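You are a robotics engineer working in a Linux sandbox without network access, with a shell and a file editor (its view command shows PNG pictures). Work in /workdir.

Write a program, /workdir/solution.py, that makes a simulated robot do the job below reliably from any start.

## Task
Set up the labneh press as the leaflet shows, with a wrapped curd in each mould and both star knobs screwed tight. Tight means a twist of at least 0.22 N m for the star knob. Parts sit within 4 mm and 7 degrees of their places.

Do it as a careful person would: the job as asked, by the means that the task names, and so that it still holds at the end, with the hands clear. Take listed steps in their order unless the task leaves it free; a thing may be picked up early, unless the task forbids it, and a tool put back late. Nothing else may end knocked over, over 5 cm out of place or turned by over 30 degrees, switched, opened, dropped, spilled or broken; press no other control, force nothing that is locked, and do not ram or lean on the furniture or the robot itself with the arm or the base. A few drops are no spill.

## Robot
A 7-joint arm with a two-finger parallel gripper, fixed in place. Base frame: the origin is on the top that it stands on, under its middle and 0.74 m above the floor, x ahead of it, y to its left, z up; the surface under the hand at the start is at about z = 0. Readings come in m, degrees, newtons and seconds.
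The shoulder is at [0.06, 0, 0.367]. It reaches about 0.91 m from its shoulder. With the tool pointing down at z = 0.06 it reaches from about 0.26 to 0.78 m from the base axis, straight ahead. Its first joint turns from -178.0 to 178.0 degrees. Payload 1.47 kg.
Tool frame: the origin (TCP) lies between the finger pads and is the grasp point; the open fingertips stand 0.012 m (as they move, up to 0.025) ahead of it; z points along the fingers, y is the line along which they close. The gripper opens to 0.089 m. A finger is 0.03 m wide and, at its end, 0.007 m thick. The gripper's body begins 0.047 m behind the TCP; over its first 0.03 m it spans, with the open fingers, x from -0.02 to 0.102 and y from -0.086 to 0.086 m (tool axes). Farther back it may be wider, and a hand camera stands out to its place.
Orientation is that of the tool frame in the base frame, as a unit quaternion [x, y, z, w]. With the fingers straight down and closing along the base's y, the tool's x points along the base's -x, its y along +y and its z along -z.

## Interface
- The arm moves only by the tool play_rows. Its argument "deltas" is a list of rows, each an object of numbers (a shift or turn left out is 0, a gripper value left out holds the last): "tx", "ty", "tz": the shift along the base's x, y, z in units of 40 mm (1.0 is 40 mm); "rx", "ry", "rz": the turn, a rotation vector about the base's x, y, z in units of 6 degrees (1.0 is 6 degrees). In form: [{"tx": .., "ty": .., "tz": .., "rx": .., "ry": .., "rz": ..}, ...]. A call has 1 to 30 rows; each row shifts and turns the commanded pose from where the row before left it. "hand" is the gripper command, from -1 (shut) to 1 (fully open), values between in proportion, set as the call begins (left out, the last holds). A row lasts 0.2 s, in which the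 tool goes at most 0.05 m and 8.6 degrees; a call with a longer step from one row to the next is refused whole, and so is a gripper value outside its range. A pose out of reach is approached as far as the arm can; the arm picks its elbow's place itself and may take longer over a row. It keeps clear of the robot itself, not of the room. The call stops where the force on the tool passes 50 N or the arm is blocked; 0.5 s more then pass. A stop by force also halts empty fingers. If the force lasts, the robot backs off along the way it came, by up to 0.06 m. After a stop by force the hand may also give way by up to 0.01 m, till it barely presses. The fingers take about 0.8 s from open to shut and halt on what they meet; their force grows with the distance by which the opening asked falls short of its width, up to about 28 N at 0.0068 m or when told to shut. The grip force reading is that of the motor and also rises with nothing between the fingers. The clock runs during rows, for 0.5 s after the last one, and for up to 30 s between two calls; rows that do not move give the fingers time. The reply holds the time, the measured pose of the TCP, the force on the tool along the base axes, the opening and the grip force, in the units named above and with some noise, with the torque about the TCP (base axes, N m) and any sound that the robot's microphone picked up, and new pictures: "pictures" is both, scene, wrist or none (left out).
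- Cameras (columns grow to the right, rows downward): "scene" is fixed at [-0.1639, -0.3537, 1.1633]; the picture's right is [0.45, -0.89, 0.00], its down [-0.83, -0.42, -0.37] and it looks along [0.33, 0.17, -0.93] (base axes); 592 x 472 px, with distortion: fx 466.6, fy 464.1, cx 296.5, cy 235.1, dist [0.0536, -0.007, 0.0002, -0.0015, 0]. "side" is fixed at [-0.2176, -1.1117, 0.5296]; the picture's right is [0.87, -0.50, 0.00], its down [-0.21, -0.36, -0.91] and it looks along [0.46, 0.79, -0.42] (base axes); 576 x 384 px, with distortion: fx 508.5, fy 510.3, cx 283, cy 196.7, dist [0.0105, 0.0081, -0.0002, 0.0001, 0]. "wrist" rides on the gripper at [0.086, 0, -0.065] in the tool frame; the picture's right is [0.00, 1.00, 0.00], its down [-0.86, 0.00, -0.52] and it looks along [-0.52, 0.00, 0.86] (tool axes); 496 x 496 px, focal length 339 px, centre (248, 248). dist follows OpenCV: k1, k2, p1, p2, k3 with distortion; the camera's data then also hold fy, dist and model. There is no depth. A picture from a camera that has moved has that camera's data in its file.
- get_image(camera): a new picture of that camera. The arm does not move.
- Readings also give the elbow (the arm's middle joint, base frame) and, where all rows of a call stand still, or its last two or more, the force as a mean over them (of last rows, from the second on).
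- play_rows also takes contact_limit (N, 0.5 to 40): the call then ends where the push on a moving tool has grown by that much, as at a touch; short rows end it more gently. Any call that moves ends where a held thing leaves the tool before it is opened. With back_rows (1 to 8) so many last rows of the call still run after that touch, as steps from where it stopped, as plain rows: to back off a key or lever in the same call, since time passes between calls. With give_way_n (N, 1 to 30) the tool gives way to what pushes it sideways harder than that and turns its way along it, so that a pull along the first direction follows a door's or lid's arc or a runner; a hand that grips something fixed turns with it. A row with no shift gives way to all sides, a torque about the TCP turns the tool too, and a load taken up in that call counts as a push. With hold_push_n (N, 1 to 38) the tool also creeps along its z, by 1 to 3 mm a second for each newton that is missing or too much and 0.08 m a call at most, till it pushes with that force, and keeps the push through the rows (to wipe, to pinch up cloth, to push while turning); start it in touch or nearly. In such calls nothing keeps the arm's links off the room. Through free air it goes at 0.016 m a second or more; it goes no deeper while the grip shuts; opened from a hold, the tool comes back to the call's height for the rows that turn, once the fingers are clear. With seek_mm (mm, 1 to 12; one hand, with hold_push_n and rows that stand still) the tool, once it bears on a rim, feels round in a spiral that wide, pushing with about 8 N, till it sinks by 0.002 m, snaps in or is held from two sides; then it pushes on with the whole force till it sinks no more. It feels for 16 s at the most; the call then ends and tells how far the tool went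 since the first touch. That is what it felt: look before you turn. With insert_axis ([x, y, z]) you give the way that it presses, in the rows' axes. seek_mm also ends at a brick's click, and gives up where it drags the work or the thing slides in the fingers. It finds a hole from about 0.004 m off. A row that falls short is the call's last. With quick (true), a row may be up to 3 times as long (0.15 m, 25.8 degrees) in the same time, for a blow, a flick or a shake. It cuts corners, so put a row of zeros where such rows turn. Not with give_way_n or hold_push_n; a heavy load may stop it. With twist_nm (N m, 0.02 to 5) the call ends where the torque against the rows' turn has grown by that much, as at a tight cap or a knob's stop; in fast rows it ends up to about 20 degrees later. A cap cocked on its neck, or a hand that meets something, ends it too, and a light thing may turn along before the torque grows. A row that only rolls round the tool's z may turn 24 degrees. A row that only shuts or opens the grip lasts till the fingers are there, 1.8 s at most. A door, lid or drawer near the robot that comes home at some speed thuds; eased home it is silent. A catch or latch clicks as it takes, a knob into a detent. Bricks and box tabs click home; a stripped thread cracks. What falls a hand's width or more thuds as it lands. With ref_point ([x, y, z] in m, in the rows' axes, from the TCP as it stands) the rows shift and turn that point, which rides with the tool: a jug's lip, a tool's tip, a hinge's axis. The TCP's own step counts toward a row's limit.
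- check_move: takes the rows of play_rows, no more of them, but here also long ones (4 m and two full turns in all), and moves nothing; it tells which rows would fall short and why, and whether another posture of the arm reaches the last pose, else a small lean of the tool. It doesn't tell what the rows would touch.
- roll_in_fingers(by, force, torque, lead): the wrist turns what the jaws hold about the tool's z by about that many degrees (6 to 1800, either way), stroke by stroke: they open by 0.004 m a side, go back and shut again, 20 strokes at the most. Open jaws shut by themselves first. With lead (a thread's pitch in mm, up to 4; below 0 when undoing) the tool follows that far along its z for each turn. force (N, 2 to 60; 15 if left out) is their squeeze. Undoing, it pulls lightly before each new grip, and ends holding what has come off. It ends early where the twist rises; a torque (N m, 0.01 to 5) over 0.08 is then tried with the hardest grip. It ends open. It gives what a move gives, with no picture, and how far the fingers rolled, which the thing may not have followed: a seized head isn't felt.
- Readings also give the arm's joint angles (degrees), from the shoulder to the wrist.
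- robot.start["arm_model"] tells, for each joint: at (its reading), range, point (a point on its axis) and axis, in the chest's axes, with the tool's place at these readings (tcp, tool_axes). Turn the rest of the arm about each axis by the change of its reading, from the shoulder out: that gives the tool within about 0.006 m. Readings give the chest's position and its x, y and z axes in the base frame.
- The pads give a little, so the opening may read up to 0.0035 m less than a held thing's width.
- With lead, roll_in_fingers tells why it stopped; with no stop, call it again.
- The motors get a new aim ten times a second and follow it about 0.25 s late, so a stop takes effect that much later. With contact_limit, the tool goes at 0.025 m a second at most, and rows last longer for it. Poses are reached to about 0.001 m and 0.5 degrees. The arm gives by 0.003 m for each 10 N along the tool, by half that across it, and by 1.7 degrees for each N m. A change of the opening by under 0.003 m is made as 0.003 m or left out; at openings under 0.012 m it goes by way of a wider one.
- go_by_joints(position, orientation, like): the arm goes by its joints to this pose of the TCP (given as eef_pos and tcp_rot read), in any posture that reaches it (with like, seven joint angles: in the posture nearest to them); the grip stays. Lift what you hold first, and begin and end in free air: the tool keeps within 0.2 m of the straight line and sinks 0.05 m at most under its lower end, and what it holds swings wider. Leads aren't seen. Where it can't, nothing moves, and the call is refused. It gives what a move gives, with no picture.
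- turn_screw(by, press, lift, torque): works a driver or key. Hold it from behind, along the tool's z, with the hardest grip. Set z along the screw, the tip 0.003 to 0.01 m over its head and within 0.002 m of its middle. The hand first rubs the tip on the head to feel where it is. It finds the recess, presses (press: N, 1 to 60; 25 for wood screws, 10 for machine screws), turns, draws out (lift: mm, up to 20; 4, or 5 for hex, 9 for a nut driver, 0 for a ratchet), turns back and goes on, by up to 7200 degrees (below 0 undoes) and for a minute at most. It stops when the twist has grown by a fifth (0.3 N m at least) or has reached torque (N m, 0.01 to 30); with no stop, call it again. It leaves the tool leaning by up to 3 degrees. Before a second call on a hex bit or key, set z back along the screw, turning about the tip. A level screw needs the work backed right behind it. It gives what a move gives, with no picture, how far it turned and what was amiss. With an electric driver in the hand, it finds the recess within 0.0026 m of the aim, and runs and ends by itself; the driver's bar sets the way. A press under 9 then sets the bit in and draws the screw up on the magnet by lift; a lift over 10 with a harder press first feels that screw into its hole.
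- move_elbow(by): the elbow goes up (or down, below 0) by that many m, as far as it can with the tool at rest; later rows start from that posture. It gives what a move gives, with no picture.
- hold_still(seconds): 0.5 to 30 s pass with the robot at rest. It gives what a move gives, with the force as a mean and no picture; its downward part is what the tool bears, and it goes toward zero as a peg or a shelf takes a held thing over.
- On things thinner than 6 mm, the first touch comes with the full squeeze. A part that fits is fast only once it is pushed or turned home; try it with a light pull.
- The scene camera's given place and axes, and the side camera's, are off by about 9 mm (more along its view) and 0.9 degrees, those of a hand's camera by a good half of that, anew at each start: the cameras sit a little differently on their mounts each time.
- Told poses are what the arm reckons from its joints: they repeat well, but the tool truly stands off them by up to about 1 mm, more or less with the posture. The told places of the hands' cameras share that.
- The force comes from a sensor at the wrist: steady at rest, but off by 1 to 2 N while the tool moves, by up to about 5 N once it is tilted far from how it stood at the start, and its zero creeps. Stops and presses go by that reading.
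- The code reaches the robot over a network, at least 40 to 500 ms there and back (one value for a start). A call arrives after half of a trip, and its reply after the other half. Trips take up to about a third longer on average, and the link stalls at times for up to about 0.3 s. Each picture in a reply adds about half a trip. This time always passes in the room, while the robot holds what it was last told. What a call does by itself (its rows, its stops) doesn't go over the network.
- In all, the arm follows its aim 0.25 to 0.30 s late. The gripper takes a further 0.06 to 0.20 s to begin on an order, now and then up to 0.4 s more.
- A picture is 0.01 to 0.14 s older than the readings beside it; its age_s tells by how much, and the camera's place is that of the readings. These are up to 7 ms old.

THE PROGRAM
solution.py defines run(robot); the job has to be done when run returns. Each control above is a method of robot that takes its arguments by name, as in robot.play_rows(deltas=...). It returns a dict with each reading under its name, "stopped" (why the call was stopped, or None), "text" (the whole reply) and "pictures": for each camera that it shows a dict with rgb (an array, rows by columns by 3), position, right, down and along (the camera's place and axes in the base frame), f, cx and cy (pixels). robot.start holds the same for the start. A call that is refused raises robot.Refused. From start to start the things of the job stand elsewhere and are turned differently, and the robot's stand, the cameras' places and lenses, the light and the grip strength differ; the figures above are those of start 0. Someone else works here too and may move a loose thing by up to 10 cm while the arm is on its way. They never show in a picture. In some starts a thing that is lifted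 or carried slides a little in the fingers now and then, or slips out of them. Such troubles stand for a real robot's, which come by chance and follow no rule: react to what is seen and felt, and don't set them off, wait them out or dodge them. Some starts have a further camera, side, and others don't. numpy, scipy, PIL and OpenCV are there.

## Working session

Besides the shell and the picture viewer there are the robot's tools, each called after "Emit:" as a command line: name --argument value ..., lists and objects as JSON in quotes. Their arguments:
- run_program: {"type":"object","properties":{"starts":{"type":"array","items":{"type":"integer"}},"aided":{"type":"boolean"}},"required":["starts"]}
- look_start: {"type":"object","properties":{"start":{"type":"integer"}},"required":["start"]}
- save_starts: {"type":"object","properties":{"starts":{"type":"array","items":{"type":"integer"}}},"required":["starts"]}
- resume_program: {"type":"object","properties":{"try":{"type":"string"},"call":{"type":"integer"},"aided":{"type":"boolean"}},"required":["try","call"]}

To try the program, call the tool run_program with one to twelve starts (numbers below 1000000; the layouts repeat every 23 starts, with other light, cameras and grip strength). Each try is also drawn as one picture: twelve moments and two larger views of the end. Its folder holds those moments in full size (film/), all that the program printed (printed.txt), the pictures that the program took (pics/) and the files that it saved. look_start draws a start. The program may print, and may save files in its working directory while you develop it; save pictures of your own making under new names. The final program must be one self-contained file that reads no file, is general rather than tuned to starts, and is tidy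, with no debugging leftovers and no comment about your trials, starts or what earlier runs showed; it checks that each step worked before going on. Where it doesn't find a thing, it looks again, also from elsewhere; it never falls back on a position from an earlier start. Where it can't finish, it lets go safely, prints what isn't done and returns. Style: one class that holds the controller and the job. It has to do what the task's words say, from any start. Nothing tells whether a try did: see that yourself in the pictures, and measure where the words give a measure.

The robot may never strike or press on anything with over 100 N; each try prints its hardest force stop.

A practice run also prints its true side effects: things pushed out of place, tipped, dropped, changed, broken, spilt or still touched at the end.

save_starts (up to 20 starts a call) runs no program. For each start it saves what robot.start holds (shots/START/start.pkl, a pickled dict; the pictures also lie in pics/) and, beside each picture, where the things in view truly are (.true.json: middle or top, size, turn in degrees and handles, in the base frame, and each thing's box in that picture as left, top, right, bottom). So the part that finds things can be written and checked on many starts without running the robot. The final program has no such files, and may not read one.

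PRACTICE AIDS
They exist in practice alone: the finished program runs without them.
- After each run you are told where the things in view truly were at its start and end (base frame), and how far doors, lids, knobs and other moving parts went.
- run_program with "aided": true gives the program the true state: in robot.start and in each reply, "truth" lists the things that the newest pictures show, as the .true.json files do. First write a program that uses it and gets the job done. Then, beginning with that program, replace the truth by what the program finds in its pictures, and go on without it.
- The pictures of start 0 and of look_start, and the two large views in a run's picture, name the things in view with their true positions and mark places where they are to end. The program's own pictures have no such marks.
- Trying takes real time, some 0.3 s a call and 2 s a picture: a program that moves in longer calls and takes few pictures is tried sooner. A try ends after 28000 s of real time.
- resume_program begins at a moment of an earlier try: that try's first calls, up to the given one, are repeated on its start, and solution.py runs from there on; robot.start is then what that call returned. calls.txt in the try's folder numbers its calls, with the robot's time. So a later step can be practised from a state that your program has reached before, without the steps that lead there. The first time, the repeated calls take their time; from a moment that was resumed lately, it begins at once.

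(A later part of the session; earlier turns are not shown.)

```bash
cd /workdir && cat p1_geo.py
```

```text
"""Sets up the labneh press in the leaflet's order: tray, moulds, curds, plungers, bar, collars, star knobs.

Things are found in the wrist camera's pictures by colour and measured by fitting their known
outlines to the edges there. Poses are 4 x 4 matrices in the base frame, in metres and degrees;
a thing's own frame has its origin in the middle of its underside.
"""
from contextlib import suppress
from functools import lru_cache
from itertools import cycle, islice, product
from types import SimpleNamespace

import cv2
import numpy as np
from scipy.ndimage import map_coordinates
from scipy.spatial import ConvexHull
from scipy.spatial.transform import Rotation


def frame(place=(0, 0, 0), turn=(0, 0, 0)):
    """The pose with this origin and this rotation vector."""
    pose = np.eye(4)
    pose[:3, :3] = Rotation.from_rotvec(np.array(turn, float), degrees=True).as_matrix()
    pose[:3, 3] = place
    return pose


def shifted(pose, shift):
    return frame(shift) @ pose


def apply(pose, points):
    return np.asarray(points) @ pose[:3, :3].T + pose[:3, 3]


def turn_between(first, second):
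    return Rotation.from_matrix(second[:3, :3] @ first[:3, :3].T).as_rotvec(degrees=True)


def distance(first, second):
    return np.linalg.norm(first[:3, 3] - second[:3, 3])


def yaw_of(pose):
    return np.degrees(np.arctan2(pose[1, 0] - pose[0, 1], pose[0, 0] + pose[1, 1]))


def tilt_of(pose):
    return np.degrees(np.arccos(np.clip(pose[2, 2], -1, 1)))


def wrap(angle, period=360):
    return (angle + period / 2) % period - period / 2


def ring(radius, z, x=0.0, y=0.0, count=40):
    angles = np.arange(count) * 2 * np.pi / count
    return np.c_[x + radius * np.cos(angles), y + radius * np.sin(angles), np.full(count, z)]


def oblong(length, width, z, corner=0.0003):
    points = ring(corner, z, count=16) @ frame(turn=(0, 0, 11.25))[:3, :3].T
    points[:, :2] += np.sign(points[:, :2]) * [length / 2 - corner, width / 2 - corner]
    return points


def block(xs, ys, zs):
    return np.array(list(product(xs, ys, zs)), float)


def solid(*layers):
    """The convex body round these points: its corners and its faces (normal, offset)."""
    corners = np.concatenate(layers)
    faces = ConvexHull(corners).equations
    return SimpleNamespace(corners=corners, faces=faces[np.unique(faces.round(5), axis=0, return_index=True)[1]])


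def rounded(radius, low, high, bevel, x=0.0, y=0.0, count=40):
    """A cylinder with bevelled edges."""
    layers = ((radius - bevel, low), (radius, low + bevel), (radius, high - bevel), (radius - bevel, high))
    return solid(*(ring(r, z, x, y, count) for r, z in layers))


def skin(body, step):
    """Points about a step apart all over a convex body."""
    low, high = body.corners.min(0), body.corners.max(0)
    points = block(*(np.linspace(a, b, int((b - a) / step) + 2) for a, b in zip(low, high)))
    for _ in range(3):
        beyond = points @ body.faces[:, :3].T + body.faces[:, 3]
        depth = beyond.max(1)
        points = points - body.faces[beyond.argmax(1), :3] * np.maximum(depth, 0)[:, None]
    return points[depth > -0.5 * step]


def shape(colours, solids, rims=(), period=None, hollow=False, reversible=False):
    """A kind of thing.

    Rims are sharp edges on its top or underside; period is the turn that leaves it the same; a
    reversible one may stand on either end.
    """
    corners = np.concatenate([body.corners for body in solids])
    radius = np.hypot(*corners[:, :2].T).max()
    return SimpleNamespace(colours=colours, solids=solids, rims=rims, period=period, hollow=hollow, corners=corners,
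                           reversible=reversible, height=corners[:, 2].max(), radius=radius, long=radius > 0.05,
                           skin=np.concatenate([skin(body, 0.008 + np.ptp(corners) / 50) for body in solids]))


HIDDEN, WOOD, DARK, LIGHT, TAN, RED = range(6)

SLAB_TOP = 0.024
ROD_X, ROD_TOP = 0.1, 0.145
SEAT_X, TRAY_WALL_Y, FLOOR = 0.038, 0.0415, 0.004
BAR_Z, COLLAR_Z, KNOB_Z, KNOB_ON_Z = 0.106, 0.124, 0.134, 0.142

SHAPES = {
    "base": shape((LIGHT,), [
        solid(oblong(0.247, 0.127, 0, 0.002), oblong(0.25, 0.13, 0.0015, 0.003),
              oblong(0.25, 0.13, SLAB_TOP - 0.0015, 0.003), oblong(0.247, 0.127, SLAB_TOP, 0.002)),
        *(rounded(0.004, SLAB_TOP, ROD_TOP, 0.001, x, count=16) for x in (-ROD_X, ROD_X))], period=180),
    "tray": shape((LIGHT, DARK), [solid(oblong(0.156, 0.081, 0, 0.008), oblong(0.16, 0.085, 0.003, 0.01),
                                        oblong(0.16, 0.085, 0.02, 0.01))],
                  [oblong(0.1568, 0.0818, 0.0206, 0.0085),
                   *(ring(radius, 0.01, x) for radius in (0.0308, 0.034) for x in (-SEAT_X, SEAT_X))],
                  period=180, hollow=True),
    "mould": shape((LIGHT, DARK), [rounded(0.029, 0, 0.056, 0.0002)], [ring(0.027, 0.056)], hollow=True),
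    "curd": shape((LIGHT,), [rounded(0.0242, 0, 0.04, 0.0025)], reversible=True),
    "plunger": shape((TAN,), [rounded(0.025, 0, 0.008, 0.0007), rounded(0.01, 0.0075, 0.034, 0.0006, count=24)]),
    "bar": shape((TAN,), [solid(block((-0.12, 0.12), (-0.015, 0.015), (0, 0.018)))],
                 [ring(0.0047, 0.018, x, count=20) for x in (-ROD_X, ROD_X)], period=180, reversible=True),
    "collar": shape((RED,), [rounded(0.011, 0, 0.01, 0.0003)], [ring(0.0045, 0.01, count=24)], reversible=True),
    "knob": shape((DARK,), [rounded(0.0162, 0.008, 0.022, 0.0002), rounded(0.0105, 0, 0.0085, 0.0002, count=24),
                            *(rounded(0.0055, 0.0095, 0.021, 0.0008, x, y, 16) for x, y, _ in ring(0.014, 0, count=6))],
                  [ring(radius, z, count=24) for radius, z in ((0.0064, 0.022), (0.0041, 0.022), (0.0045, 0))],
                  period=60),
    "slate": shape((DARK,), [solid(oblong(0.15, 0.085, 0, 0.002), oblong(0.15, 0.085, 0.008, 0.002))], period=180),
    "leaflet": shape((LIGHT, DARK), [solid(block((-0.21, 0.21), (-0.0965, 0.0965), (0,)),
                                           block((-0.21, 0.21), (0.05,), (0.265,)))], period=360),
}
COUNTS = dict(base=1, leaflet=1, tray=1, bar=1, slate=1, mould=2, curd=2, plunger=2, collar=2, knob=2)

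STAND = [solid(block((-0.13, 0.14), (-0.125, 0.225), (0.068, 0.1))), rounded(0.105, 0, 0.07, 0.001, count=16),
         rounded(0.06, 0.1, 0.43, 0.001, 0.06, count=16)]
CAMERA = frame((0.086, 0, -0.0645), (0, -31.1, 0)) @ frame(turn=(0, 0, 90))
DOWN = frame(turn=(180, 0, 0))
OPEN = 0.089


def tip_lead(gap):
    """How far the fingertips, which swing on links, stand ahead of the TCP at this opening."""
    return np.sqrt(0.055 ** 2 - (gap / 2 - 0.009) ** 2) - 0.0295


@lru_cache(maxsize=None)
def hand_model(gap_mm):
    """The fingers as bodies, and points all over the hand with the room each needs, in the tool frame."""
    half, tip = gap_mm / 2000, tip_lead(gap_mm / 1000)
    width = (-0.015, 0.015)
    pieces = [block(width, (half, half + 0.0072), (tip - 0.018, tip)),
              block(width, (half, half + 0.011), (tip - 0.04, tip - 0.018)),
              np.r_[block((-0.017, 0.017), (half, half + 0.016), (tip - 0.04, tip - 0.052)),
                    block((-0.018, 0.018), (half / 2, 0.06 + 0.58 * half), (-0.06, -0.1))]]
    fingers = [solid(piece * [1, side, 1]) for piece in pieces for side in (1, -1)]
    parts = [(skin(finger, 0.007), 0.0) for finger in fingers]
    parts += [(skin(solid(block((-0.02, 0.102), (-0.024, 0.024), (-0.047, -0.095))), 0.011), 0.004),
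              (skin(rounded(0.043, -0.29, -0.077, 0.001, count=12), 0.016), 0.008)]
    return SimpleNamespace(fingers=fingers, points=np.concatenate([points for points, _ in parts]),
                           room=np.concatenate([np.full(len(points), room) for points, room in parts]))


SHOULDER = np.array([0.06, 0, 0.367])
ROOM = 0.015
SHORT = "the arm fell short"


def from_polar(key):
    """The tool's pose for: radius and bearing from the first joint, height, spin, sideways and inward lean."""
    radius, bearing, z, spin, side, inward = key
    return (frame((SHOULDER[0], 0, 0), (0, 0, bearing)) @ frame((radius, 0, z), (side, inward, 0))
            @ frame(turn=(0, 0, spin)) @ DOWN)


def to_polar(pose):
    x, y, z = pose[:3, 3]
    bearing = np.degrees(np.arctan2(y, x - SHOULDER[0]))
    local = frame(turn=(0, 0, -bearing)) @ pose @ DOWN
    hinge = np.cross((0, 0, 1), local[:3, 2])
    lean = hinge * tilt_of(local) / (np.linalg.norm(hinge) + 1e-12)
    return np.array([np.hypot(x - SHOULDER[0], y), bearing, z, yaw_of(frame(turn=-lean) @ local), *lean[:2]])


def line(start, end, step, turn_step=6.0):
    """Poses along the straight way from one pose to another, without the first."""
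    turn = turn_between(start, end)
    count = int(max(distance(start, end) / step, np.linalg.norm(turn) / turn_step)) + 1
    return [frame(start[:3, 3] + (end - start)[:3, 3] * share, turn * share) @ shifted(start, -start[:3, 3])
            for share in np.arange(1, count + 1) / count]


def arc(first, second, step=0.035, turn_step=7.0):
    """Poses along the way round the first joint from one polar key to another, without the first."""
    change = second - first
    length = np.linalg.norm([change[0], change[2], np.radians(change[1]) * max(first[0], second[0])])
    turn = max(abs(change[1] + change[3]), abs(change[1]), abs(change[3])) + np.hypot(*change[4:])
    count = int(max(length / step, turn / turn_step)) + 1
    return [from_polar(first + change * share) for share in np.arange(1, count + 1) / count]


def wrist_of(tool):
    """Where the sixth joint lies, offset from the tool's axis toward the shoulder."""
    place = apply(tool, (0, 0, -0.247))
    inward = SHOULDER - place
    inward -= tool[:3, 2] * (inward @ tool[:3, 2])
    return place + 0.076 * inward / np.linalg.norm(inward)


def handling(width, tip, yaws, rise, play, spot=(0, 0), drop=0.0, spare=0.02, stray=0.005, slant=7, waist=None):
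    """How a kind of part is handled.

    It is taken where it is width wide, by fingers that come with room to spare, at one of these yaws,
    with their tips this high on it and at this spot from its middle. It clears its seat when it is
    rise above it, and is let go drop above it. It counts as seated up to play too high, stray to the
    side and slant askew. When it has fallen over it is taken by its waist, given as a height and a width.
    """
    return SimpleNamespace(width=width, tip=tip, yaws=yaws, rise=rise, play=play, spot=spot, drop=drop,
                           spare=spare, stray=stray, slant=slant, waist=waist)


ALL_ROUND = range(0, 360, 15)
PARTS = {
    "tray": handling(0.003, 0.0105, (0, 180), 0.012, 0.0025, spot=(0, TRAY_WALL_Y), spare=0.013, slant=2),
    "mould": handling(0.058, 0.03, ALL_ROUND, 0.018, 0.0035, waist=(0.028, 0.058)),
    "curd": handling(0.0485, 0.024, ALL_ROUND, 0.052, 0.004, drop=0.033, stray=0.009, slant=25, waist=(0.02, 0.0485)),
    "plunger": handling(0.02, 0.016, ALL_ROUND, 0.012, 0.004, waist=(0.004, 0.05)),
    "bar": handling(0.03, 0.003, (0, 180), ROD_TOP - BAR_Z, 0.004, spot=(0.02, 0), waist=(0.009, 0.018)),
    "collar": handling(0.022, 0.002, ALL_ROUND, ROD_TOP - COLLAR_Z, 0.003, waist=(0.005, 0.022)),
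    "knob": handling(0.0355, 0.006, range(0, 360, 60), ROD_TOP - KNOB_ON_Z, 0.0015, waist=(0.015, 0.037)),
}
LEAN_RANGE = (-35, 70)
LEANS = (-35, -20, 0, 20, 36, 55)
ROLLS = (0, 60, 120)
SPOT_RADII = (0.35, 0.4, 0.45, 0.5, 0.55, 0.6)
CURD_SQUEEZE = 0.0033
LEAST_STEP = 0.0032
PITCH = 0.00125
TWIST = 0.34

SURVEY = ([(0.485, bearing, 0.4, 0, 0, -36) for bearing in (80, 35, -10, -55, -100)]
          + [(0.33, bearing, 0.33, 0, 0, -10) for bearing in (-90, -35, 10, 60)])
SWING = 70
ELBOW_UP = (0, -38, 0, 158, 0, 60, 0)
WRIST_OVER = (90, -32, -70, 136, 145, -62, -137)
FLIP_OVER = (15, -30, -15, 145, 105, 25, -95)
FLIP_BACK = (15, -30, -15, 145, 75, -25, -65)


def new_thing(kind, pose):
    return SimpleNamespace(kind=kind, form=SHAPES[kind], pose=pose, quality=1.0, placed=False, unsure=False,
                           troubles=0, cramped=0, seat=None, seems=np.eye(4), clarity=0.0)


class Trouble(Exception):
    """A step did not go as it should, and is worth another try."""


class Failure(Exception):
    """The job cannot be finished."""


class LabnehPress:
    """The controller and the job."""

    def __init__(self, robot):
        self.robot = robot
        self.arm = SimpleNamespace(**{name: np.array(value) for name, value in robot.start["arm_model"].items()})
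        self.mount = CAMERA.copy()
        self.wood_tone = self.usual_wood = np.array([0.27, 0.24, 4.5])
        self.things, self.room, self.held = [], [], None
        self.read(robot.start)
```

```bash
cd /workdir && cat lg.sh ev.sh; ./ev.sh 034_start162 | cut -c1-200 | tail -90
```

```text
#!/bin/bash
# lg.sh run from to : compact log lines
sed -n "$2,$3p" runs/$1/log.txt | sed -E "s/'joints allow': \[[^]]*\],? ?//; s/, 'stopped in r': '[^']*'//; s/\{\} *$//; s/\{'position': .*'like': \[([^]]*)\].*\}( \[)/GO\2/; s/'pictures': 'wrist'/pic/; s/'contact_limit'/cl/; s/'hand': (-?[0-9]\.[0-9]{0,2})[0-9]*/hand \1/; s/([0-9]\.[0-9]{4})[0-9]+/\1/g; s/, / /g; s/ +/ /g; s/'force': 25 'torque': 0.34 'lead': 1.25//" | cut -c1-${4:-190}
#!/bin/bash
# ev.sh run [from] [to]: events only
grep -n 'TROUBLE\|FORCED\|   truth\|^study\|^candidate\|====\|^press\|placed2\|seek\|Error' runs/$1/log.txt | awk -F: -v a=${2:-0} -v b=${3:-99999} '$1>=a && $1<=b' | grep -v 'TROUBLE forced' | sed -E 's/ +/ /g; s/([0-9]\.[0-9]{3})[0-9]+/\1/g; s/, / /g; s/true tilt/T/; s/ yaw [-0-9.]+$//; s/ state [0-9]+//' | cut -c1-150
70:==== install tray
99:TROUBLE the tray hangs from the fingertips
100: truth [([0.186 -0.198 0.058] 6)] tool [ 0.145 -0.194 0.091]
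126:press base [ 0.187 -0.199 0. ] yaw 83.6 tilt 0.0 q 0.82 err [-0. -0.8 0.5] T 0
136:study tray [ 0.519 -0.385 0. ] yaw -44.7 tilt 0.0 q 0.61 err [ 0.2 -0.5 0. ] T 0
157:TROUBLE the tray hangs from the fingertips
158: truth [([0.186 -0.198 0.062] 2)] tool [ 0.145 -0.194 0.092 ]
181:press base [ 0.187 -0.199 0. ] yaw 83.3 tilt 0.0 q 0.86 err [ 0.3 -0.4 0.5] T 0
191:study tray [ 0.519 -0.386 0. ] yaw -45.2 tilt 0.0 q 0.74 err [ 0.4 -0.8 0. ] T 0
229:TROUBLE the arm was stopped on its way: stopped in row 1: the arm was blocked (arm near the robot's body); the commanded pose is now the measured 
230: truth [([0.186 -0.199 0.034] 0)] tool [ 0.145 -0.194 0.059]
236:TROUBLE the arm was stopped on its way: stopped in row 1: the arm was blocked (arm near the robot's body); the commanded pose is now the measured 
237: truth [([0.186 -0.199 0.034] 0)] tool [ 0.145 -0.194 0.061]
251:press base [ 0.187 -0.199 0. ] yaw 83.3 tilt 0.0 q 0.77 err [ 0.2 -0.4 0.5] T 0
253:candidate tray [ 0.186 -0.199 0.024 ] yaw -96.8 tilt 0.0 q 1.00 err [ 0.3 -0.2 0. ] T 0
263:study tray [ 0.186 -0.198 0.021] yaw -96.7 tilt 0.0 q 0.70 err [ 0.3 0.2 -2.1] T 0
264:==== install mould
305:==== install mould
346:==== install curd
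383:==== install curd
393:study curd [ 0.332 -0.433 0.007] yaw 2.1 tilt 21.5 q 0.81 err [ 0. -0.6 0.6] T 22
453:TROUBLE the curd has slipped from the fingers
454: truth [([0.189 -0.162 0.053] 0) ([0.182 -0.237 0.085] 0)] tool [ 0.182 -0.237 0.112]
477:press base [ 0.187 -0.199 0. ] yaw 83.4 tilt 0.0 q 0.67 err [ 0.9 -0. 0.5] T 0
490:study curd [ 0.540 -0.137 0. ] yaw 45.0 tilt 0.0 q 0.78 err [0.8 0.2 0. ] T 0
523:TROUBLE the curd has slipped from the fingers
524: truth [([0.189 -0.162 0.053] 0) ([0.183 -0.237 0.086] 0)] tool [ 0.183 -0.237 0.112]
547:press base [ 0.187 -0.199 0. ] yaw 83.4 tilt 0.0 q 0.72 err [ 0.9 -0. 0.5] T 0
560:study curd [ 0.540 -0.137 0. ] yaw 44.9 tilt 0.0 q 0.79 err [0.8 0.3 0. ] T 0
597:==== install plunger
631:==== install plunger
663:==== install bar
703:==== install collar
735:==== install collar
756:TROUBLE the collar has slipped from the fingers
757: truth [([0.176 -0.299 0.125] 4) ([0.374 -0.109 0.005] 0)] tool [ 0.362 -0.137 0.317]
772:press base [ 0.187 -0.199 0.000] yaw 83.5 tilt 0.0 q 0.75 err [ 0.6 -0. 0.6] T 0
783:candidate collar [ 0.375 -0.108 -0. ] yaw -0.0 tilt 0.0 q 0.91 err [ 1. 0.4 -0. ] T 0
793:study collar [ 0.374 -0.108 0. ] yaw -0.1 tilt 0.0 q 0.94 err [0.9 0.3 0. ] T 0
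844:==== install knob
1018:==== install knob
1344: if time.time() - T0 > LIMIT: raise RuntimeError('time cap')
1346:RuntimeError: time cap
```

```bash
cd /workdir && cat p2_see.py
```

```text
    # ------------------------------------------------------------------ pictures

    def digest(self, picture, place, gap):
        """A wrist picture with the tool's pose, its edges and a colour class for each pixel."""
        tool = np.eye(4)
        axes = Rotation.from_matrix(np.c_[picture["right"], picture["down"], picture["along"]]).as_matrix()
        tool[:3, :3], tool[:3, 3] = axes @ CAMERA[:3, :3].T, place
        image = cv2.GaussianBlur(picture["rgb"].astype(np.float32), (0, 0), 0.7)
        gain = float(np.exp(np.clip(4.5 - self.usual_wood[2], 0, 0.8)))
        view = SimpleNamespace(tool=tool, gap=gap, image=image * gain, focal=picture["f"],
                               centre=np.array([picture["cx"], picture["cy"]]) - 0.5)
        logs = np.log(cv2.GaussianBlur(image, (0, 0), 0.7) + 4)
        view.tone = np.dstack([logs[..., 0] - logs[..., 1], logs[..., 1] - logs[..., 2], logs.mean(2)])
        across, down = (cv2.Sobel(view.image, cv2.CV_32F, dx, 1 - dx) / 8 for dx in (1, 0))
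        tensor = np.dstack([(across * across).sum(2), (across * down).sum(2), (down * down).sum(2)])
        view.tensor = cv2.GaussianBlur(tensor, (0, 0), 1.0)
        self.classify(view)
        return view

    def classify(self, view):
        """Gives each pixel a colour class, by how it differs from the table's wood in that view."""
        red, yellow, _ = np.moveaxis(view.tone - self.usual_wood, 2, 0)
        brown = (red > -0.13) & (red < 0.23) & (yellow > -0.2) & (yellow - red < 0.09)
        if brown.mean() > 0.04:
            self.wood_tone = np.median(view.tone[brown], axis=0)
        red, yellow, light = np.moveaxis(view.tone - self.wood_tone, 2, 0)
        classes = np.select([red - yellow > 0.2, (yellow - red > 0.11) & (yellow > 0), red > -0.14, light > 0.28],
                            [RED, TAN, WOOD, LIGHT], DARK).astype(np.uint8)
        fingers = [apply(view.tool, finger.corners) for finger in hand_model(round(view.gap * 1000)).fingers]
        view.aloft = self.hide(classes, view, fingers)
        view.aground = self.hide(view.aloft, view, [STAND[0].corners])

    def learn_wood(self, views):
        """Takes the wood's colour in the room's light from the table before the robot."""
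        tones = []
        for view in views:
            table = np.zeros_like(view.aground)
            self.paint(table, view, block((0.2, 0.5), (-0.4, 0.3), (0,)))
            tones.append(view.tone[(table > 0) & (view.aground != HIDDEN)])
        self.usual_wood = np.median(np.concatenate(tones), axis=0)
        for view in views:
            self.classify(view)

    def project(self, view, points):
        camera = view.tool @ self.mount
        local = (points - camera[:3, 3]) @ camera[:3, :3]
        return local[..., :2] / np.maximum(local[..., 2:], 0.01) * view.focal + view.centre

    def paint(self, mask, view, corners):
        """Marks the part of the picture that a convex body covers."""
        pixels = np.clip(self.project(view, corners), -5000, 5000).astype(np.int32)
        cv2.fillConvexPoly(mask, cv2.convexHull(pixels), 1)

    def hide(self, classes, view, bodies):
        """The colour classes without what these convex bodies cover."""
        hidden = np.zeros_like(classes)
        for corners in bodies:
            self.paint(hidden, view, corners)
        return np.where(cv2.dilate(hidden, np.ones((7, 7), np.uint8)) > 0, HIDDEN, classes).astype(np.uint8)

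    @staticmethod
    def classes_for(view, z):
        """A view's colour classes for things at this height; low ones may lie behind the robot's stand."""
        return view.aloft if z > 0.05 else view.aground

    def classes_at(self, view, points, z):
        pixels = np.clip(self.project(view, points), -9, 9999).astype(np.float32)
        return cv2.remap(self.classes_for(view, z), pixels[..., 0], pixels[..., 1], cv2.INTER_NEAREST,
                         borderValue=HIDDEN)

    # ------------------------------------------------------------------ outlines

    def outline(self, thing, pose, view, others=()):
        """Visible points of a thing's silhouette and rims, in its own frame, with their normals in the picture."""
        form = thing.form
        eye = (view.tool @ self.mount)[:3, 3]
        loops = [body.corners[cv2.convexHull(self.project(view, apply(pose, body.corners)).astype(np.float32),
                                             returnPoints=False)[:, 0]] for body in form.solids]
        level = (eye - pose[:3, 3]) @ pose[:3, 2]
        loops += [rim for rim in form.rims if (level > form.height if rim[0, 2] else level < 0)]
        points, normals, owners = [], [], []
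        for index, loop in enumerate(loops):
            loop = np.r_[loop, loop[:1]]
            pixels = self.project(view, apply(pose, loop))
            steps = np.diff(pixels, axis=0)
            run = np.r_[0, np.cumsum(np.linalg.norm(steps, axis=1) + 1e-9)]
            marks = np.linspace(0, run[-1], int(np.clip(run[-1] / 3, 12, 260)), endpoint=False) + 0.01
            legs = np.searchsorted(run, marks).clip(1, len(steps)) - 1
            points.append(np.stack([np.interp(marks, run, loop[:, k]) for k in range(3)], 1))
            normals.append(steps[legs, ::-1] * [1, -1] / np.diff(run)[legs, None])
            owners.append(np.full(len(marks), index))
        points, normals, owners = map(np.concatenate, (points, normals, owners))
        world = apply(pose, points)
        seen = self.classes_at(view, world[None], pose[2, 3])[0] != HIDDEN
        for index, body in enumerate(form.solids):
            seen &= (owners == index) | ~self.blocks(body, form.hollow, pose, world, eye)
        for other in others:
            for body in other.form.solids:
                seen &= ~self.blocks(body, other.form.hollow, other.pose, world, eye)
        return points[seen], normals[seen], seen.mean()

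    @staticmethod
    def blocks(body, hollow, pose, points, eye):
        """Which of the points a convex body hides from the eye. A hollow one is open at the top."""
        back = np.linalg.inv(pose)
        near = apply(back, points) @ body.faces[:, :3].T + body.faces[:, 3] + 0.0002
        far = apply(back, eye) @ body.faces[:, :3].T + body.faces[:, 3]
        crossing = near / np.where(abs(near - far) < 1e-9, 1e-9, near - far)
        enter = np.where(far < near, crossing, 0).max(1).clip(0)
        leave = np.where(far > near, crossing, 1)
        through_top = hollow & (enter == 0) & (body.faces[leave.argmin(1), 2] > 0.6)
        return (enter < leave.min(1).clip(max=1)) & ~through_top

    @staticmethod
    def nudged(pose, pivot, axes, step):
        """The pose shifted and turned about a pivot by a step given along these axes."""
        return frame(pivot + axes @ step[:3], axes @ step[3:]) @ shifted(pose, -pivot)

    def sweep(self, thing, pose, views, ranges, axes=np.eye(3), others=()):
        """Of the poses on a grid of steps round this one, the one that lies best on edges, and how well."""
        steps = np.array(list(product(*ranges)), float)
        pivot = apply(pose, (0, 0, thing.form.height / 2))
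        turns = Rotation.from_rotvec(steps[:, 3:] @ axes.T, degrees=True).as_matrix()
        scores, count = np.zeros(len(steps)), 1
        for view in views:
            points, normals, _ = self.outline(thing, pose, view, others)
            if len(points) < 10:
                continue
            every = len(points) // 150 + 1
            arms, (nx, ny) = apply(pose, points[::every]) - pivot, normals[::every].T
            moved = arms @ turns.transpose(0, 2, 1) + (pivot + steps[:, :3] @ axes.T)[:, None]
            pixels = np.clip(self.project(view, moved), -9, 9999).astype(np.float32)
            tensor = cv2.remap(view.tensor, pixels[..., 0], pixels[..., 1], cv2.INTER_LINEAR)
            strength = np.sqrt((tensor * np.c_[nx * nx, 2 * nx * ny, ny * ny]).sum(2).clip(0))
            scores += (strength / (strength + 10)).sum(1)
            count += len(arms)
        size = (abs(steps) / (abs(steps).max(0) + 1e-9)).max(1)
        best = np.argmax(scores * (1 - 0.04 * size) - 1e-6 * size)
        return self.nudged(pose, pivot, axes, steps[best]), scores[best] / count

    @staticmethod
    def find_edges(view, pixels, normals, reach):
        """How far along each normal the nearest clear edge lies, and whether there is one."""
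        offsets = np.arange(-reach - 1, reach + 1.01, 0.5)
        lines = pixels[:, None] + offsets[:, None] * normals[:, None]
        colours = np.dstack([map_coordinates(view.image[..., k], [lines[..., 1], lines[..., 0]], order=1,
                                             mode="nearest") for k in range(3)])
        slope = np.linalg.norm(colours[:, 2:] - colours[:, :-2], axis=2)
        before, at, after = slope[:, :-2], slope[:, 1:-1], slope[:, 2:]
        offsets = offsets[2:-2]
        merit = np.where((at >= before) & (at > after) & (at > 6), at / (1 + (offsets / reach) ** 2), 0)
        best = np.arange(len(pixels)), merit.argmax(1)
        bend = np.minimum(before[best] - 2 * at[best] + after[best], -1e-6)
        return offsets[best[1]] + 0.25 * (before[best] - after[best]) / bend, merit[best] > 0

    def fit(self, thing, pose, views, spread, axes=np.eye(3), others=(), reaches=(4, 3, 2, 2), calibrate=False):
        """Draws a thing's outline onto the edges. Returns the pose and the share of the outline that lies on one.

        spread says how far the pose may be off, along and about the axes. With calibrate, the
        camera's place on the hand is fitted as well.
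        """
        spread = np.r_[spread, np.array([0.006] * 3 + [0.8] * 3) * calibrate] + 1e-8
        total, support = np.zeros(12), 0.0
        for reach in reaches:
            pivot = apply(pose, (0, 0, thing.form.height / 2))
            slopes, errors, count = [], [], 0
            for view in views:
                points, normals, _ = self.outline(thing, pose, view, others)
                if len(points) < 10:
                    continue
                count += len(points)
                world, camera = apply(pose, points), view.tool @ self.mount
                offsets, found = self.find_edges(view, self.project(view, world), normals, reach)
                local = (world - camera[:3, 3]) @ camera[:3, :3]
                pull = np.c_[normals, -(normals * local[:, :2]).sum(1) / local[:, 2]] * view.focal / local[:, 2:]
                push = pull @ camera[:3, :3].T
                slopes.append(np.c_[push @ axes, np.radians(np.cross(world - pivot, push) @ axes),
                                    -pull, -np.radians(np.cross(local, pull))][found])
                errors.append(offsets[found])
            if sum(map(len, errors)) < 10:
                return pose, 0.0
            slopes, errors = np.concatenate(slopes) * spread, np.concatenate(errors)
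            step = np.zeros(12)
            for scale in (reach, reach / 2, reach / 4, reach / 4):
                weighted = slopes.T * 0.3 / (1 + ((errors - slopes @ step) / scale) ** 2)
                step = np.linalg.solve(weighted @ slopes + np.eye(12), weighted @ errors - total)
            support = np.sum(abs(errors - slopes @ step) < 1.0) / count
            total += step
            step = step * spread
            pose = self.nudged(pose, pivot, axes, step[:6])
            self.mount = self.mount @ frame(step[6:9], step[9:])
        return pose, support

    def colour_match(self, thing, pose, views, others=()):
        """The share of the thing's silhouette that has its colour, and how much of that colour lies round it."""
        form, inside, around = thing.form, [], []
        for view in views:
            classes = self.classes_for(view, pose[2, 3])
            mask, hidden = np.zeros_like(classes), (classes == HIDDEN).astype(np.uint8)
            for body in form.solids:
                self.paint(mask, view, apply(pose, body.corners))
            for other in others:
                if other.pose[2, 3] > pose[2, 3] + 0.001:
                    for body in other.form.solids:
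                        self.paint(hidden, view, apply(other.pose, body.corners))
            band = cv2.dilate(mask, np.ones((11, 11), np.uint8)) - cv2.dilate(mask, np.ones((5, 5), np.uint8))
            band = self.hide(band, view, [apply(other.pose, other.form.solids[0].corners)
                                          for other in (*others, *self.all_of("slate"))])
            for pixels, region in ((inside, mask), (around, band)):
                pixels.append(np.isin(classes[(region > 0) & (hidden == 0)], form.colours))
        return tuple(np.concatenate(pixels).sum() / (sum(map(len, pixels)) + 1) for pixels in (inside, around))

    # ------------------------------------------------------------------ finding things

    def top_map(self, views, z, cell, middle, span):
        """For each cell of a level grid, how many views see each colour class there."""
        ticks = np.arange(-span, span, cell)
        xs, ys = np.meshgrid(middle[0] + ticks, middle[1] + ticks)
        grid = np.dstack([xs, ys, np.full_like(xs, z)])
        votes = np.zeros((*xs.shape, 6), np.float32)
        for view in views:
            votes += np.eye(6, dtype=np.float32)[self.classes_at(view, grid, z)]
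        votes[..., HIDDEN] = 0
        return grid, votes / np.maximum(votes.sum(2, keepdims=True), 1)

    def find_table(self, views):
        """The corners of the wooden top."""
        grid, votes = self.top_map(views, 0, 0.005, (0.3, 0), 0.95)
        wood = cv2.morphologyEx((votes[..., WOOD] > 0.3).astype(np.uint8), cv2.MORPH_OPEN, np.ones((5, 5), np.uint8))
        _, labels, stats, _ = cv2.connectedComponentsWithStats(wood)
        points = grid[labels == 1 + stats[1:, cv2.CC_STAT_AREA].argmax()][:, :2].astype(np.float32)
        self.table = cv2.approxPolyDP(cv2.convexHull(points), 0.012, True)[:, 0]

    def inset(self, place):
        """How far a place lies within the table's edge and from the robot's foot."""
        within = cv2.pointPolygonTest(self.table, (float(place[0]), float(place[1])), True)
        return min(within, np.hypot(*place[:2]) - 0.12)

    def blobs(self, kind, views, middle, span):
        """Poses at which a patch of the kind's colour and size stands out from what lies round it."""
        form = SHAPES[kind]
        body = form.solids[0]
        cell = float(np.clip(form.radius / 14, 0.002, 0.008))
        z = 0 if kind == "leaflet" else body.corners[:, 2].mean()
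        grid, votes = self.top_map(views, z, cell, middle, span)
        colour, known = votes[..., list(form.colours)].sum(2), votes.sum(2)
        half, rim = int(form.radius / cell) + 8, 9
        yaws = np.arange(0, 180, 6) if form.long else [0]
        scores = []
        for yaw in yaws:
            inner = np.zeros((2 * half + 1,) * 2, np.float32)
            corners = apply(frame(turn=(0, 0, yaw)), body.corners)[:, :2] / cell + half
            cv2.fillConvexPoly(inner, cv2.convexHull(corners.round().astype(np.int32)), 1)
            outer = cv2.dilate(inner, cv2.getStructuringElement(cv2.MORPH_ELLIPSE, (rim + 4,) * 2))
            outer -= cv2.dilate(inner, np.ones((3, 3), np.uint8))
            shares = [cv2.filter2D(colour, -1, k) / np.maximum(cv2.filter2D(known, -1, k), 0.6 * k.sum())
                      for k in (inner, outer)]
            scores.append(shares[0] - shares[1])
        score, turn = np.max(scores, axis=0), np.argmax(scores, axis=0)
        peaks = np.argwhere((score > 0.25) & (score >= cv2.dilate(score, np.ones((half,) * 2, np.uint8))))
        peaks = sorted(map(tuple, peaks), key=lambda peak: -score[peak])
        margin = -0.03 if kind == "leaflet" else 0.005
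        return [frame((*grid[peak][:2], 0), (0, 0, yaws[turn[peak]])) for peak in peaks
                if self.inset(grid[peak]) > margin][:8]

    def neighbours(self, thing, pose):
        """The things that may hide part of this one at this pose."""
        if self.held:
            self.held.pose = self.tool @ self.held.in_hand
        return [other for other in self.things if other is not thing and other.kind not in ("leaflet", "slate")
                and distance(other.pose, pose) < 0.08 + other.form.radius + thing.form.radius]

    def measure(self, thing, views, slack=0.008):
        """Measures a thing that is near its believed pose. Returns the pose and a quality from 0 to 1."""
        form, pose, others = thing.form, thing.pose, self.neighbours(thing, thing.pose)
        views = [view for view in views if self.outline(thing, pose, view, others)[2] > 0.12]
        if not views:
            return pose, 0.0
        shifts = np.linspace(-slack, slack, 17)
        yaws = np.arange(-4, 4.1, 1) if form.long else [0]
        starts = [pose @ frame(turn=(0, 0, yaw)) for yaw in (range(-30, 30, 10) if form.period == 60 else [0])]
        pose = max((self.sweep(thing, start, views, (shifts, shifts, [0], [0], [0], yaws), others=others)
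                    for start in starts), key=lambda swept: swept[1])[0]
        return self.rate(thing, pose, views, (0.005, 0.005, 0, 0, 0, 5 * bool(form.period)), others)

    def rate(self, thing, pose, views, spread, others, axes=np.eye(3)):
        """The fitted pose, and a quality from how its outline and colour agree with the views."""
        pose, support = self.fit(thing, pose, views, spread, axes, others)
        inside, around = self.colour_match(thing, pose, views, others)
        on_wood = apply(pose, thing.form.corners)[:, 2].min() < 0.015 and thing.kind != "leaflet"
        return pose, support * inside * (1 - around * on_wood)

    @staticmethod
    def attitudes(thing, step):
        """The ways, about a step apart, in which a thing may be turned; a long one keeps its heading."""
        form, yaw, leans = thing.form, yaw_of(thing.pose), range(-28, 29, step // 2)
        if form.long:
            return [frame(turn=(0, 0, yaw)) @ frame(turn=(0, pitch, 0)) @ frame(turn=(roll, 0, 0))
                    for pitch, roll in product(leans, range(-90, 90, step) if form.reversible else leans)]
        return [frame(turn=(0, 0, heading)) @ frame(turn=(0, tilt, 0)) @ frame(turn=(0, 0, spin))
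                for tilt in range(0, 91 if form.reversible else 181, step)
                for heading in np.linspace(0, 360, 2 + int(210 / step * abs(np.sin(np.radians(tilt))) ** 0.5))[1:]
                for spin in (range(0, 60, step) if form.period else [yaw - heading])]

    def tumble(self, thing, middle, views, steps, turn_step, others=()):
        """For each attitude of a thing, the pose with its middle near this one that lies best on edges."""
        return [self.sweep(thing, frame(middle) @ attitude @ frame((0, 0, -thing.form.height / 2)), views,
                           (steps, steps, steps, [0], [0], [0]), others=others)
                for attitude in self.attitudes(thing, turn_step)]

    def likelihood(self, thing, pose, slack):
        """From 1 down to 0, as a thing at this pose would reach deeper than the slack into the table or another."""
        points = apply(pose, np.r_[thing.form.skin, [thing.form.solids[0].corners.mean(0)]])
        depths = [0, -points[:, 2].min()]
        for other in self.things:
            if other is not thing and not (other.form.hollow and other.form.radius > thing.form.radius):
                faces, local = other.form.solids[0].faces, apply(np.linalg.inv(other.pose), points)
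                movable = other.kind in PARTS and other.kind != thing.kind and not other.placed
                depths.append(min(-(local @ faces[:, :3].T + faces[:, 3]).max(1).min(), slack if movable else 1))
        return 1 / (1 + (max(depths) / slack) ** 4)

    def best_fit(self, thing, swept, views, count):
        """Fits so many of the swept poses. Returns the one that explains the most edges, and its quality."""
        spread, rated = (0.004, 0.004, 0.004, 10, 10, 10 * bool(thing.form.period)), []
        for pose, _ in sorted(swept, key=lambda result: -result[1] * self.likelihood(thing, result[0], 0.009))[:count]:
            others = self.neighbours(thing, pose)
            pose = self.fit(thing, pose, views, spread, pose[:3, :3], others, (6, 5, 4))[0]
            pose, quality = self.rate(thing, pose, views, spread, others, pose[:3, :3])
            quality *= self.likelihood(thing, pose, 0.0045)
            explained = sum(len(self.outline(thing, pose, view, others)[0]) for view in views)
            rated.append((quality * np.sqrt(explained), pose, quality))
        return max(rated, key=lambda result: result[0])[1:]

    def measure_askew(self, thing, views):
        """Measures a thing that may lie higher or lower than believed, in any attitude."""
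        form, middle = thing.form, frame((0, 0, thing.form.height / 2))
        swept = self.tumble(thing, (thing.pose @ middle)[:3, 3], views, np.linspace(-0.012, 0.012, 9), 15,
                            self.neighbours(thing, thing.pose))
        pose, quality = self.best_fit(thing, swept, views, 16)
        if form.reversible and tilt_of(pose) > 90:
            pose = self.reverse(pose, form)
        props = [other.kind for other in self.things if other is not thing and self.overlaps(thing, other, 0.003)]
        hinge = np.cross(pose[:3, 2], (0, 0, np.sign(pose[2, 2])))
        askew = min(tilt_of(pose), 180 - tilt_of(pose))
        if askew < (2 if form.long else 3.5 if props else 15):
            turn = askew * hinge / (np.linalg.norm(hinge) + 1e-12)
            pose = self.nudged(pose, (pose @ middle)[:3, 3], np.eye(3), np.r_[0, 0, 0, turn])
        low = apply(pose, form.corners)[:, 2].min()
        above = low - SHAPES["slate"].height * ("slate" in props and low > 0.004)
        return shifted(pose, (0, 0, -above * (above < (0.004 if props else 0.02)))), quality

    @staticmethod
    def reverse(pose, form):
        """The same place, with the thing's other end taken as its top."""
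        return pose @ frame((0, 0, form.height)) @ DOWN

    def detect(self, kinds, views, middle=(0.3, 0), span=0.9, slack=0.008):
        """Things of these kinds that the views show standing on the table, the surest first."""
        found = []
        for kind in kinds:
            for pose in self.blobs(kind, views, middle, span):
                if kind == "leaflet" and pose[:2, 1] @ pose[:2, 3] < 0:
                    pose = pose @ frame(turn=(0, 0, 180))
                thing = new_thing(kind, pose)
                if not self.taken(thing):
                    thing.pose, thing.quality = self.measure(thing, views, 0.024 if kind == "leaflet" else slack)
                    found.append(thing)
        return sorted(found, key=lambda thing: -thing.quality)

    def unexplained(self, view, colours):
        """The view with only those edges that border on these colours and belong to no known thing."""
        keep = cv2.dilate(np.isin(view.aloft, colours).astype(np.uint8), np.ones((5, 5), np.uint8))
        for thing in self.things:
            points = self.outline(thing, thing.pose, view, self.neighbours(thing, thing.pose))[0]
            for pixel in self.project(view, apply(thing.pose, points)).round().astype(int):
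                cv2.circle(keep, pixel.tolist(), 2, 0, -1)
        return SimpleNamespace(**{**vars(view), "tensor": view.tensor * keep[..., None]})

    def detect_on(self, host, lost, views):
        """What the views show of a lost thing on top of another, against which its colour may not stand out."""
        thing, tile = new_thing(lost.kind, lost.pose), 0.06
        edges, swept = [self.unexplained(view, thing.form.colours) for view in views], []
        low, high = host.form.solids[0].corners.min(0), host.form.solids[0].corners.max(0)
        xs, ys = (tile * (np.arange(count) - (count - 1) / 2) for count in np.ceil((high - low)[:2] / tile - 0.3))
        middles = apply(host.pose, block(xs, ys, np.arange(high[2] + tile / 2, host.form.height + 0.04, tile)[:2]))
        for middle, swerve in product(middles, (-7, 0, 7) if thing.form.long else (0,)):
            thing.pose = frame(turn=(0, 0, swerve)) @ lost.pose
            swept += self.tumble(thing, middle, edges, np.linspace(-tile / 2, tile / 2, 13), 22)
        thing.pose, thing.quality = self.best_fit(thing, swept, views, 40)
        return thing

    @staticmethod
    def overlaps(first, second, margin=0.0):
        """Whether either thing's middle lies over the other, or with a margin, whether they come that near."""
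        def depth(over, under):
            footprint = cv2.convexHull(apply(under.pose, under.form.corners)[:, :2].astype(np.float32))
            inside = cv2.pointPolygonTest(footprint, tuple(map(float, over.pose[:2, 3])), True)
            return inside + (margin and margin + min(over.form.radius, 0.03))
        return max(depth(first, second), depth(second, first)) > 0

    def taken(self, thing):
        """Whether a thing would stand where a known one does; all but dark things may lie on the slate."""
        pairs = [sorted((thing, other), key=lambda one: one.kind == "slate") for other in self.things]
        return any(self.overlaps(upper, lower) for upper, lower in pairs
                   if lower.kind != "slate" or DARK in upper.form.colours)

    def all_of(self, kind):
        return [thing for thing in self.things if thing.kind == kind]

    def take_stock(self, kinds, views, **where):
        """Adds what the views show of these kinds to the known things."""
        for thing in self.detect([kind for kind in kinds if len(self.all_of(kind)) < COUNTS[kind]], views, **where):
            if thing.quality > 0.2 and len(self.all_of(thing.kind)) < COUNTS[thing.kind] and not self.taken(thing):
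                self.things.append(thing)
```

```bash
cd /workdir && ./lg.sh 034_start162 425 456 260; echo; ./lg.sh 034_start162 510 526 260; echo; ./lg.sh 034_start162 205 238 260
```

```text
 #315 t635 play15 {cl: 6} [0.5393 -0.1375 0.0475] F [0.3 0.4 0.1] g 0.068 0.0 q [1 37 -16 120 22 26 -18] {'stops so far': 5}
 #316 t636 play1 {hand 0.15} [0.5393 -0.1375 0.0474] F [0.2 0.6 -0.1] g 0.0508 0.1 q [1 37 -16 120 22 26 -18] {'stops so far': 5}
 #317 t638 play1 {hand 0.08} [0.5393 -0.1376 0.0475] F [0.2 0.5 0.3] g 0.0479 0.1 q [1 37 -16 120 22 26 -18] {'stops so far': 5}
 #318 t640 play1 {hand 0.01} [0.5394 -0.1375 0.0469] F [0.0 0.2 -0.4] g 0.0459 1.2 q [1 37 -16 120 22 26 -18] {'stopped': 'stopped in row 1: the held thing left the tool; the commanded pose is ' 'stops so far': 5}
 #319 t641 play2 [0.5396 -0.1376 0.0469] F [0.3 0.6 0.0] g 0.0455 0.8 q [1 37 -16 120 22 26 -18] {'stops so far': 5}
 #320 t642 play1 {pic} [0.5395 -0.1375 0.0469] F [0.4 0.4 -0.1] g 0.0455 0.7 q [1 37 -16 120 22 26 -18] {'stops so far': 5}
view 67
held curd [ 0.5395 -0.1373 -0.0007] yaw 45.3 tilt 0.5 q 0.92 err [ 0.4 0.6 -0.7] true tilt 0 yaw -85.0
 bias [-0.47 0.03 0.15] [0. 0.19 0. ]
 #321 t645 play13 {cl: 8.1} [0.5397 -0.1375 0.0915] F [0.2 0.5 -0.9] g 0.0455 1.4 q [3 30 -19 121 19 31 -15] {'stops so far': 5}
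 #323 t650 play18 [0.1827 -0.2368 0.1514] F [0.3 0.3 -1.0] g 0.0455 0.2 q [-28 -22 -42 168 -29 32 24] {'stops so far': 5}
 #324 t652 play1 {pic} [0.1827 -0.2369 0.1514] F [-0.1 0.5 -0.8] g 0.0455 0.0 q [-28 -22 -42 168 -29 32 24] {'stops so far': 5}
view 68
 supports 0.88 0.85 0.85
held curd [ 0.1827 -0.237 0.1037] yaw -6.6 tilt 0.2 q 0.85 err [-0.3 -0.1 -0.3] true tilt 0 yaw -137.0
 slide [-0.28 0.11 0.17] [-0. -0.37 0. ]
 #325 t653 play1 {pic} [0.1827 -0.2369 0.1514] F [0.1 0.4 -0.9] g 0.0455 1.0 q [-28 -22 -42 168 -29 32 24] {'stops so far': 5}
view 69
host mould [ 0.1831 -0.2372 0.0278] yaw -96.7 tilt 0.0 q 0.74 err [ 0.1 -0.2 -0.2] true tilt 0 yaw -123.0
 host change [ 0.13 -0.19 0.28] 0.74
 #326 t654 play4 [0.1825 -0.2376 0.1355] F [0.1 0.1 -0.8] g 0.0455 0.9 q [-26 -17 -44 169 -27 27 23] {'stops so far': 5}
 #327 t656 play4 [0.1829 -0.2362 0.1355] F [0.3 0.3 -0.8] g 0.0455 0.7 q [-27 -18 -43 169 -28 26 23] {'stops so far': 5}
 #328 t658 play4 [0.1835 -0.2371 0.135] F [0.2 0.6 -0.7] g 0.0455 0.5 q [-26 -17 -44 169 -27 27 23] {'stops so far': 5}
 #329 t661 play11 {cl: 5} [0.1827 -0.2372 0.1122] F [0.4 0.2 -0.7] g 0.0455 0.6 q [-22 -9 -47 170 -22 18 19] {'stops so far': 5}
 contact [-0.27 -0.2 -0.07]
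 stepped [-0.27 -0.2 -0.07] 0.0
 #330 t662 play1 {pic} [0.1827 -0.2373 0.1123] F [0.4 0.0 -1.0] g 0.0455 0.9 q [-22 -9 -47 169 -22 18 19] {'stops so far': 5}
view 70
TROUBLE the curd has slipped from the fingers
 truth [([0.189 -0.162 0.053] 0) ([0.182 -0.237 0.085] 0)] tool [ 0.1827 -0.2373 0.1123]
 #332 t664 play4 [0.1827 -0.2373 0.1123] F [0.3 0.0 -0.9] g 0.0455 1.2 q [-22 -9 -47 169 -22 18 19] {'stops so far': 5}
 #333 t667 play11 {cl: 12} [0.1824 -0.2369 0.1527] F [0.0 0.2 -0.8] g 0.0455 0.9 q [-27 -23 -43 168 -30 32 25] {'stops so far': 5}

 supports 0.85 0.88 0.88
held curd [ 0.1841 -0.2367 0.1036] yaw -6.5 tilt 0.3 q 0.88 err [ 0.1 -0.6 -1.4] true tilt 0 yaw -137.0
 slide [-0.15 0.04 0.13] [-0. 0.07 -0. ]
host mould [ 0.1834 -0.2372 0.028 ] yaw -96.7 tilt 0.0 q 0.81 err [ 0.4 -0.2 0. ] true tilt 0 yaw -123.0
 host change [-0.34 -0.28 0.28] 0.81
 #379 t759 play4 [0.1823 -0.2378 0.1359] F [0.5 0.4 -0.8] g 0.0455 1.4 q [-35 -16 -33 169 -19 26 17] {'stops so far': 5}
 #380 t760 play4 [0.1842 -0.2369 0.1347] F [0.4 0.0 -0.6] g 0.0455 1.0 q [-35 -15 -32 169 -20 25 18] {'stops so far': 5}
 #381 t762 play4 [0.1832 -0.2375 0.1354] F [0.3 0.0 -0.8] g 0.0455 1.4 q [-35 -16 -33 169 -20 25 17] {'stops so far': 5}
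 #382 t765 play11 {cl: 5} [0.1833 -0.2377 0.1122] F [0.3 0.4 -0.6] g 0.0455 0.6 q [-32 -8 -35 169 -16 18 15] {'stops so far': 5}
 contact [-0.13 -0.36 -0.04]
 stepped [-0.13 -0.36 -0.04] 0.2
 #383 t766 play1 {pic} [0.1833 -0.2377 0.1123] F [0.3 0.5 -0.6] g 0.0455 1.1 q [-32 -8 -35 169 -16 18 15] {'stops so far': 5}
view 81
TROUBLE the curd has slipped from the fingers
 truth [([0.189 -0.162 0.053] 0) ([0.183 -0.237 0.086] 0)] tool [ 0.1833 -0.2377 0.1123]
 #385 t768 play4 [0.1833 -0.2377 0.1123] F [0.3 0.2 -0.8] g 0.0455 1.0 q [-32 -8 -35 169 -16 18 15] {'stops so far': 5}
 #386 t771 play11 {cl: 12} [0.1833 -0.2377 0.1524] F [0.4 0.0 -0.9] g 0.0455 0.5 q [-37 -20 -31 169 -21 30 19] {'stops so far': 5}

 #161 t341 play13 {cl: 8.2} [0.4898 -0.4169 0.0808] F [0.3 0.3 -1.5] g 0.0026 25.2 q [-51 45 8 95 -9 40 7] 
 #163 t349 play25 [0.1462 -0.194 0.0917] F [0.6 0.6 -1.8] g 0.0026 25.6 q [-84 -9 28 179 24 10 16] 
 #164 t350 play1 {pic} [0.1463 -0.1942 0.0918] F [0.4 0.3 -1.6] g 0.0026 25.1 q [-85 -9 28 179 24 10 16] 
view 40
 supports 0.45 0.8 0.8
held tray [ 0.187 -0.1996 0.0555] yaw -97.0 tilt 1.4 q 0.80 err [ 0.2 -1.6 0.4] true tilt 1 yaw 83.0
 slide [0.02 0.3 0.73] [-1.14 0.01 0.06]
host base [ 0.1866 -0.2002 0. ] yaw 83.3 tilt 0.0 q 0.95 err [-0.4 -1.2 0.5] true tilt 0 yaw -96.0
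 host change [-0.67 -0.82 0.04] 0.95
 #165 t352 play4 [0.1449 -0.1942 0.0752] F [0.2 0.3 -1.5] g 0.0026 25.6 q [-79 -1 23 178 34 2 6] 
 #166 t354 play4 [0.145 -0.1948 0.0758] F [0.5 0.2 -1.7] g 0.0026 25.7 q [-81 -1 23 178 28 3 12] 
 #167 t355 play12 {cl: 5} [0.145 -0.1954 0.0655] F [0.6 0.6 -1.3] g 0.0026 25.5 q [-89 5 33 177 36 -2 5] {'stopped': 'stopped in row 6: the force on the tool changed by as much as was aske'}
 contact [-0.03 -0.56 6.1 ]
 #168 t357 play4 [0.1453 -0.1949 0.0637] F [1.2 -0.6 -1.0] g 0.0026 25.4 q [-81 5 24 177 33 -2 7] 
 #169 t358 play4 [0.1453 -0.1949 0.0618] F [1.9 -2.1 -1.0] g 0.0026 25.5 q [-83 6 26 177 34 -4 6] 
 #170 t360 play4 [0.1451 -0.1947 0.0599] F [1.7 -2.7 -0.7] g 0.0026 25.3 q [-89 8 32 177 33 -5 6] 
 stepped [0.07 0.14 0.5 ] 1.0
 #171 t361 play1 {hand -0.66} [0.1446 -0.1942 0.0593] F [0.2 0.2 0.0] g 0.0149 0.1 q [-89 8 32 177 32 -6 6] 
 #172 t362 play6 [0.1453 -0.1947 0.0598] F [0.5 0.5 -0.5] g 0.0149 0.1 q [-90 8 32 177 33 -5 6] {'stopped': "stopped in row 2: the arm was blocked (arm near the robot's body); the" 'stops so far': 1 'stopped in r': "the arm was blocked (arm near the robot's bo
 #173 t363 play1 {pic} [0.145 -0.1944 0.0597] F [0.7 0.5 -0.4] g 0.0149 0.0 q [-90 8 32 177 33 -5 6] {'stops so far': 1}
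view 41
placed tray [ 0.1857 -0.2 0.024 ] yaw -96.8 tilt 0.0 q 0.80 err [-0.3 -1. 0. ] true tilt 0 yaw 84.0
 placed change [-0.92 0.25 -0. ]
 #175 t368 play12 [0.1451 -0.1946 0.0597] F [0.5 0.4 0.0] g 0.0149 0.1 q [-90 8 32 177 33 -5 6] {'stopped': "stopped in row 1: the arm was blocked (arm near the robot's body); the" 'stops so far': 2 'stopped in r': "the arm was blocked (arm near the robot's bo
TROUBLE the arm was stopped on its way: stopped in row 1: the arm was blocked (arm near the robot's body); the commanded pose is now the measured one
 truth [([0.186 -0.199 0.034] 0)] tool [ 0.1451 -0.1946 0.0597]
 #177 t370 play4 [0.145 -0.1945 0.0597] F [0.5 0.4 0.0] g 0.0149 0.2 q [-90 8 32 177 33 -5 6] {'stops so far': 2}
 #178 t372 play16 {cl: 12} [0.1452 -0.1941 0.0611] F [0.4 0.4 0.0] g 0.0149 0.0 q [-90 7 33 177 33 -5 6] {'stopped': "stopped in row 2: the arm was blocked (arm near the robot's body); the" 'stops so far': 3 'stopped in r': "the arm was blocked (arm near the r
 #179 check row 7 8 9 10 11 12 13 14 (row 7: the arm would meet the robot's body; short by 0.015 m and 4.0 degrees; another posture of the arm reaches the last pose)
 #180 check row 17 21 22 (row 17: the arm would meet the robot's body; short by 0.011 m and 5.0 degrees; another posture of the arm reaches the last pose)
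 #182 t374 play11 [0.1451 -0.1941 0.0611] F [0.4 0.3 -0.2] g 0.0149 0.1 q [-90 7 33 177 33 -5 6] {'stopped': "stopped in row 1: the arm was blocked (arm near the robot's body); the" 'stops so far': 4 'stopped in r': "the arm was blocked (arm near the robot's b
TROUBLE the arm was stopped on its way: stopped in row 1: the arm was blocked (arm near the robot's body); the commanded pose is now the measured one
 truth [([0.186 -0.199 0.034] 0)] tool [ 0.1451 -0.1941 0.0611]
 #184 t376 play4 [0.1451 -0.1941 0.0611] F [0.4 0.2 -0.1] g 0.0149 0.1 q [-90 7 33 177 33 -5 6] {'stops so far': 4}
```

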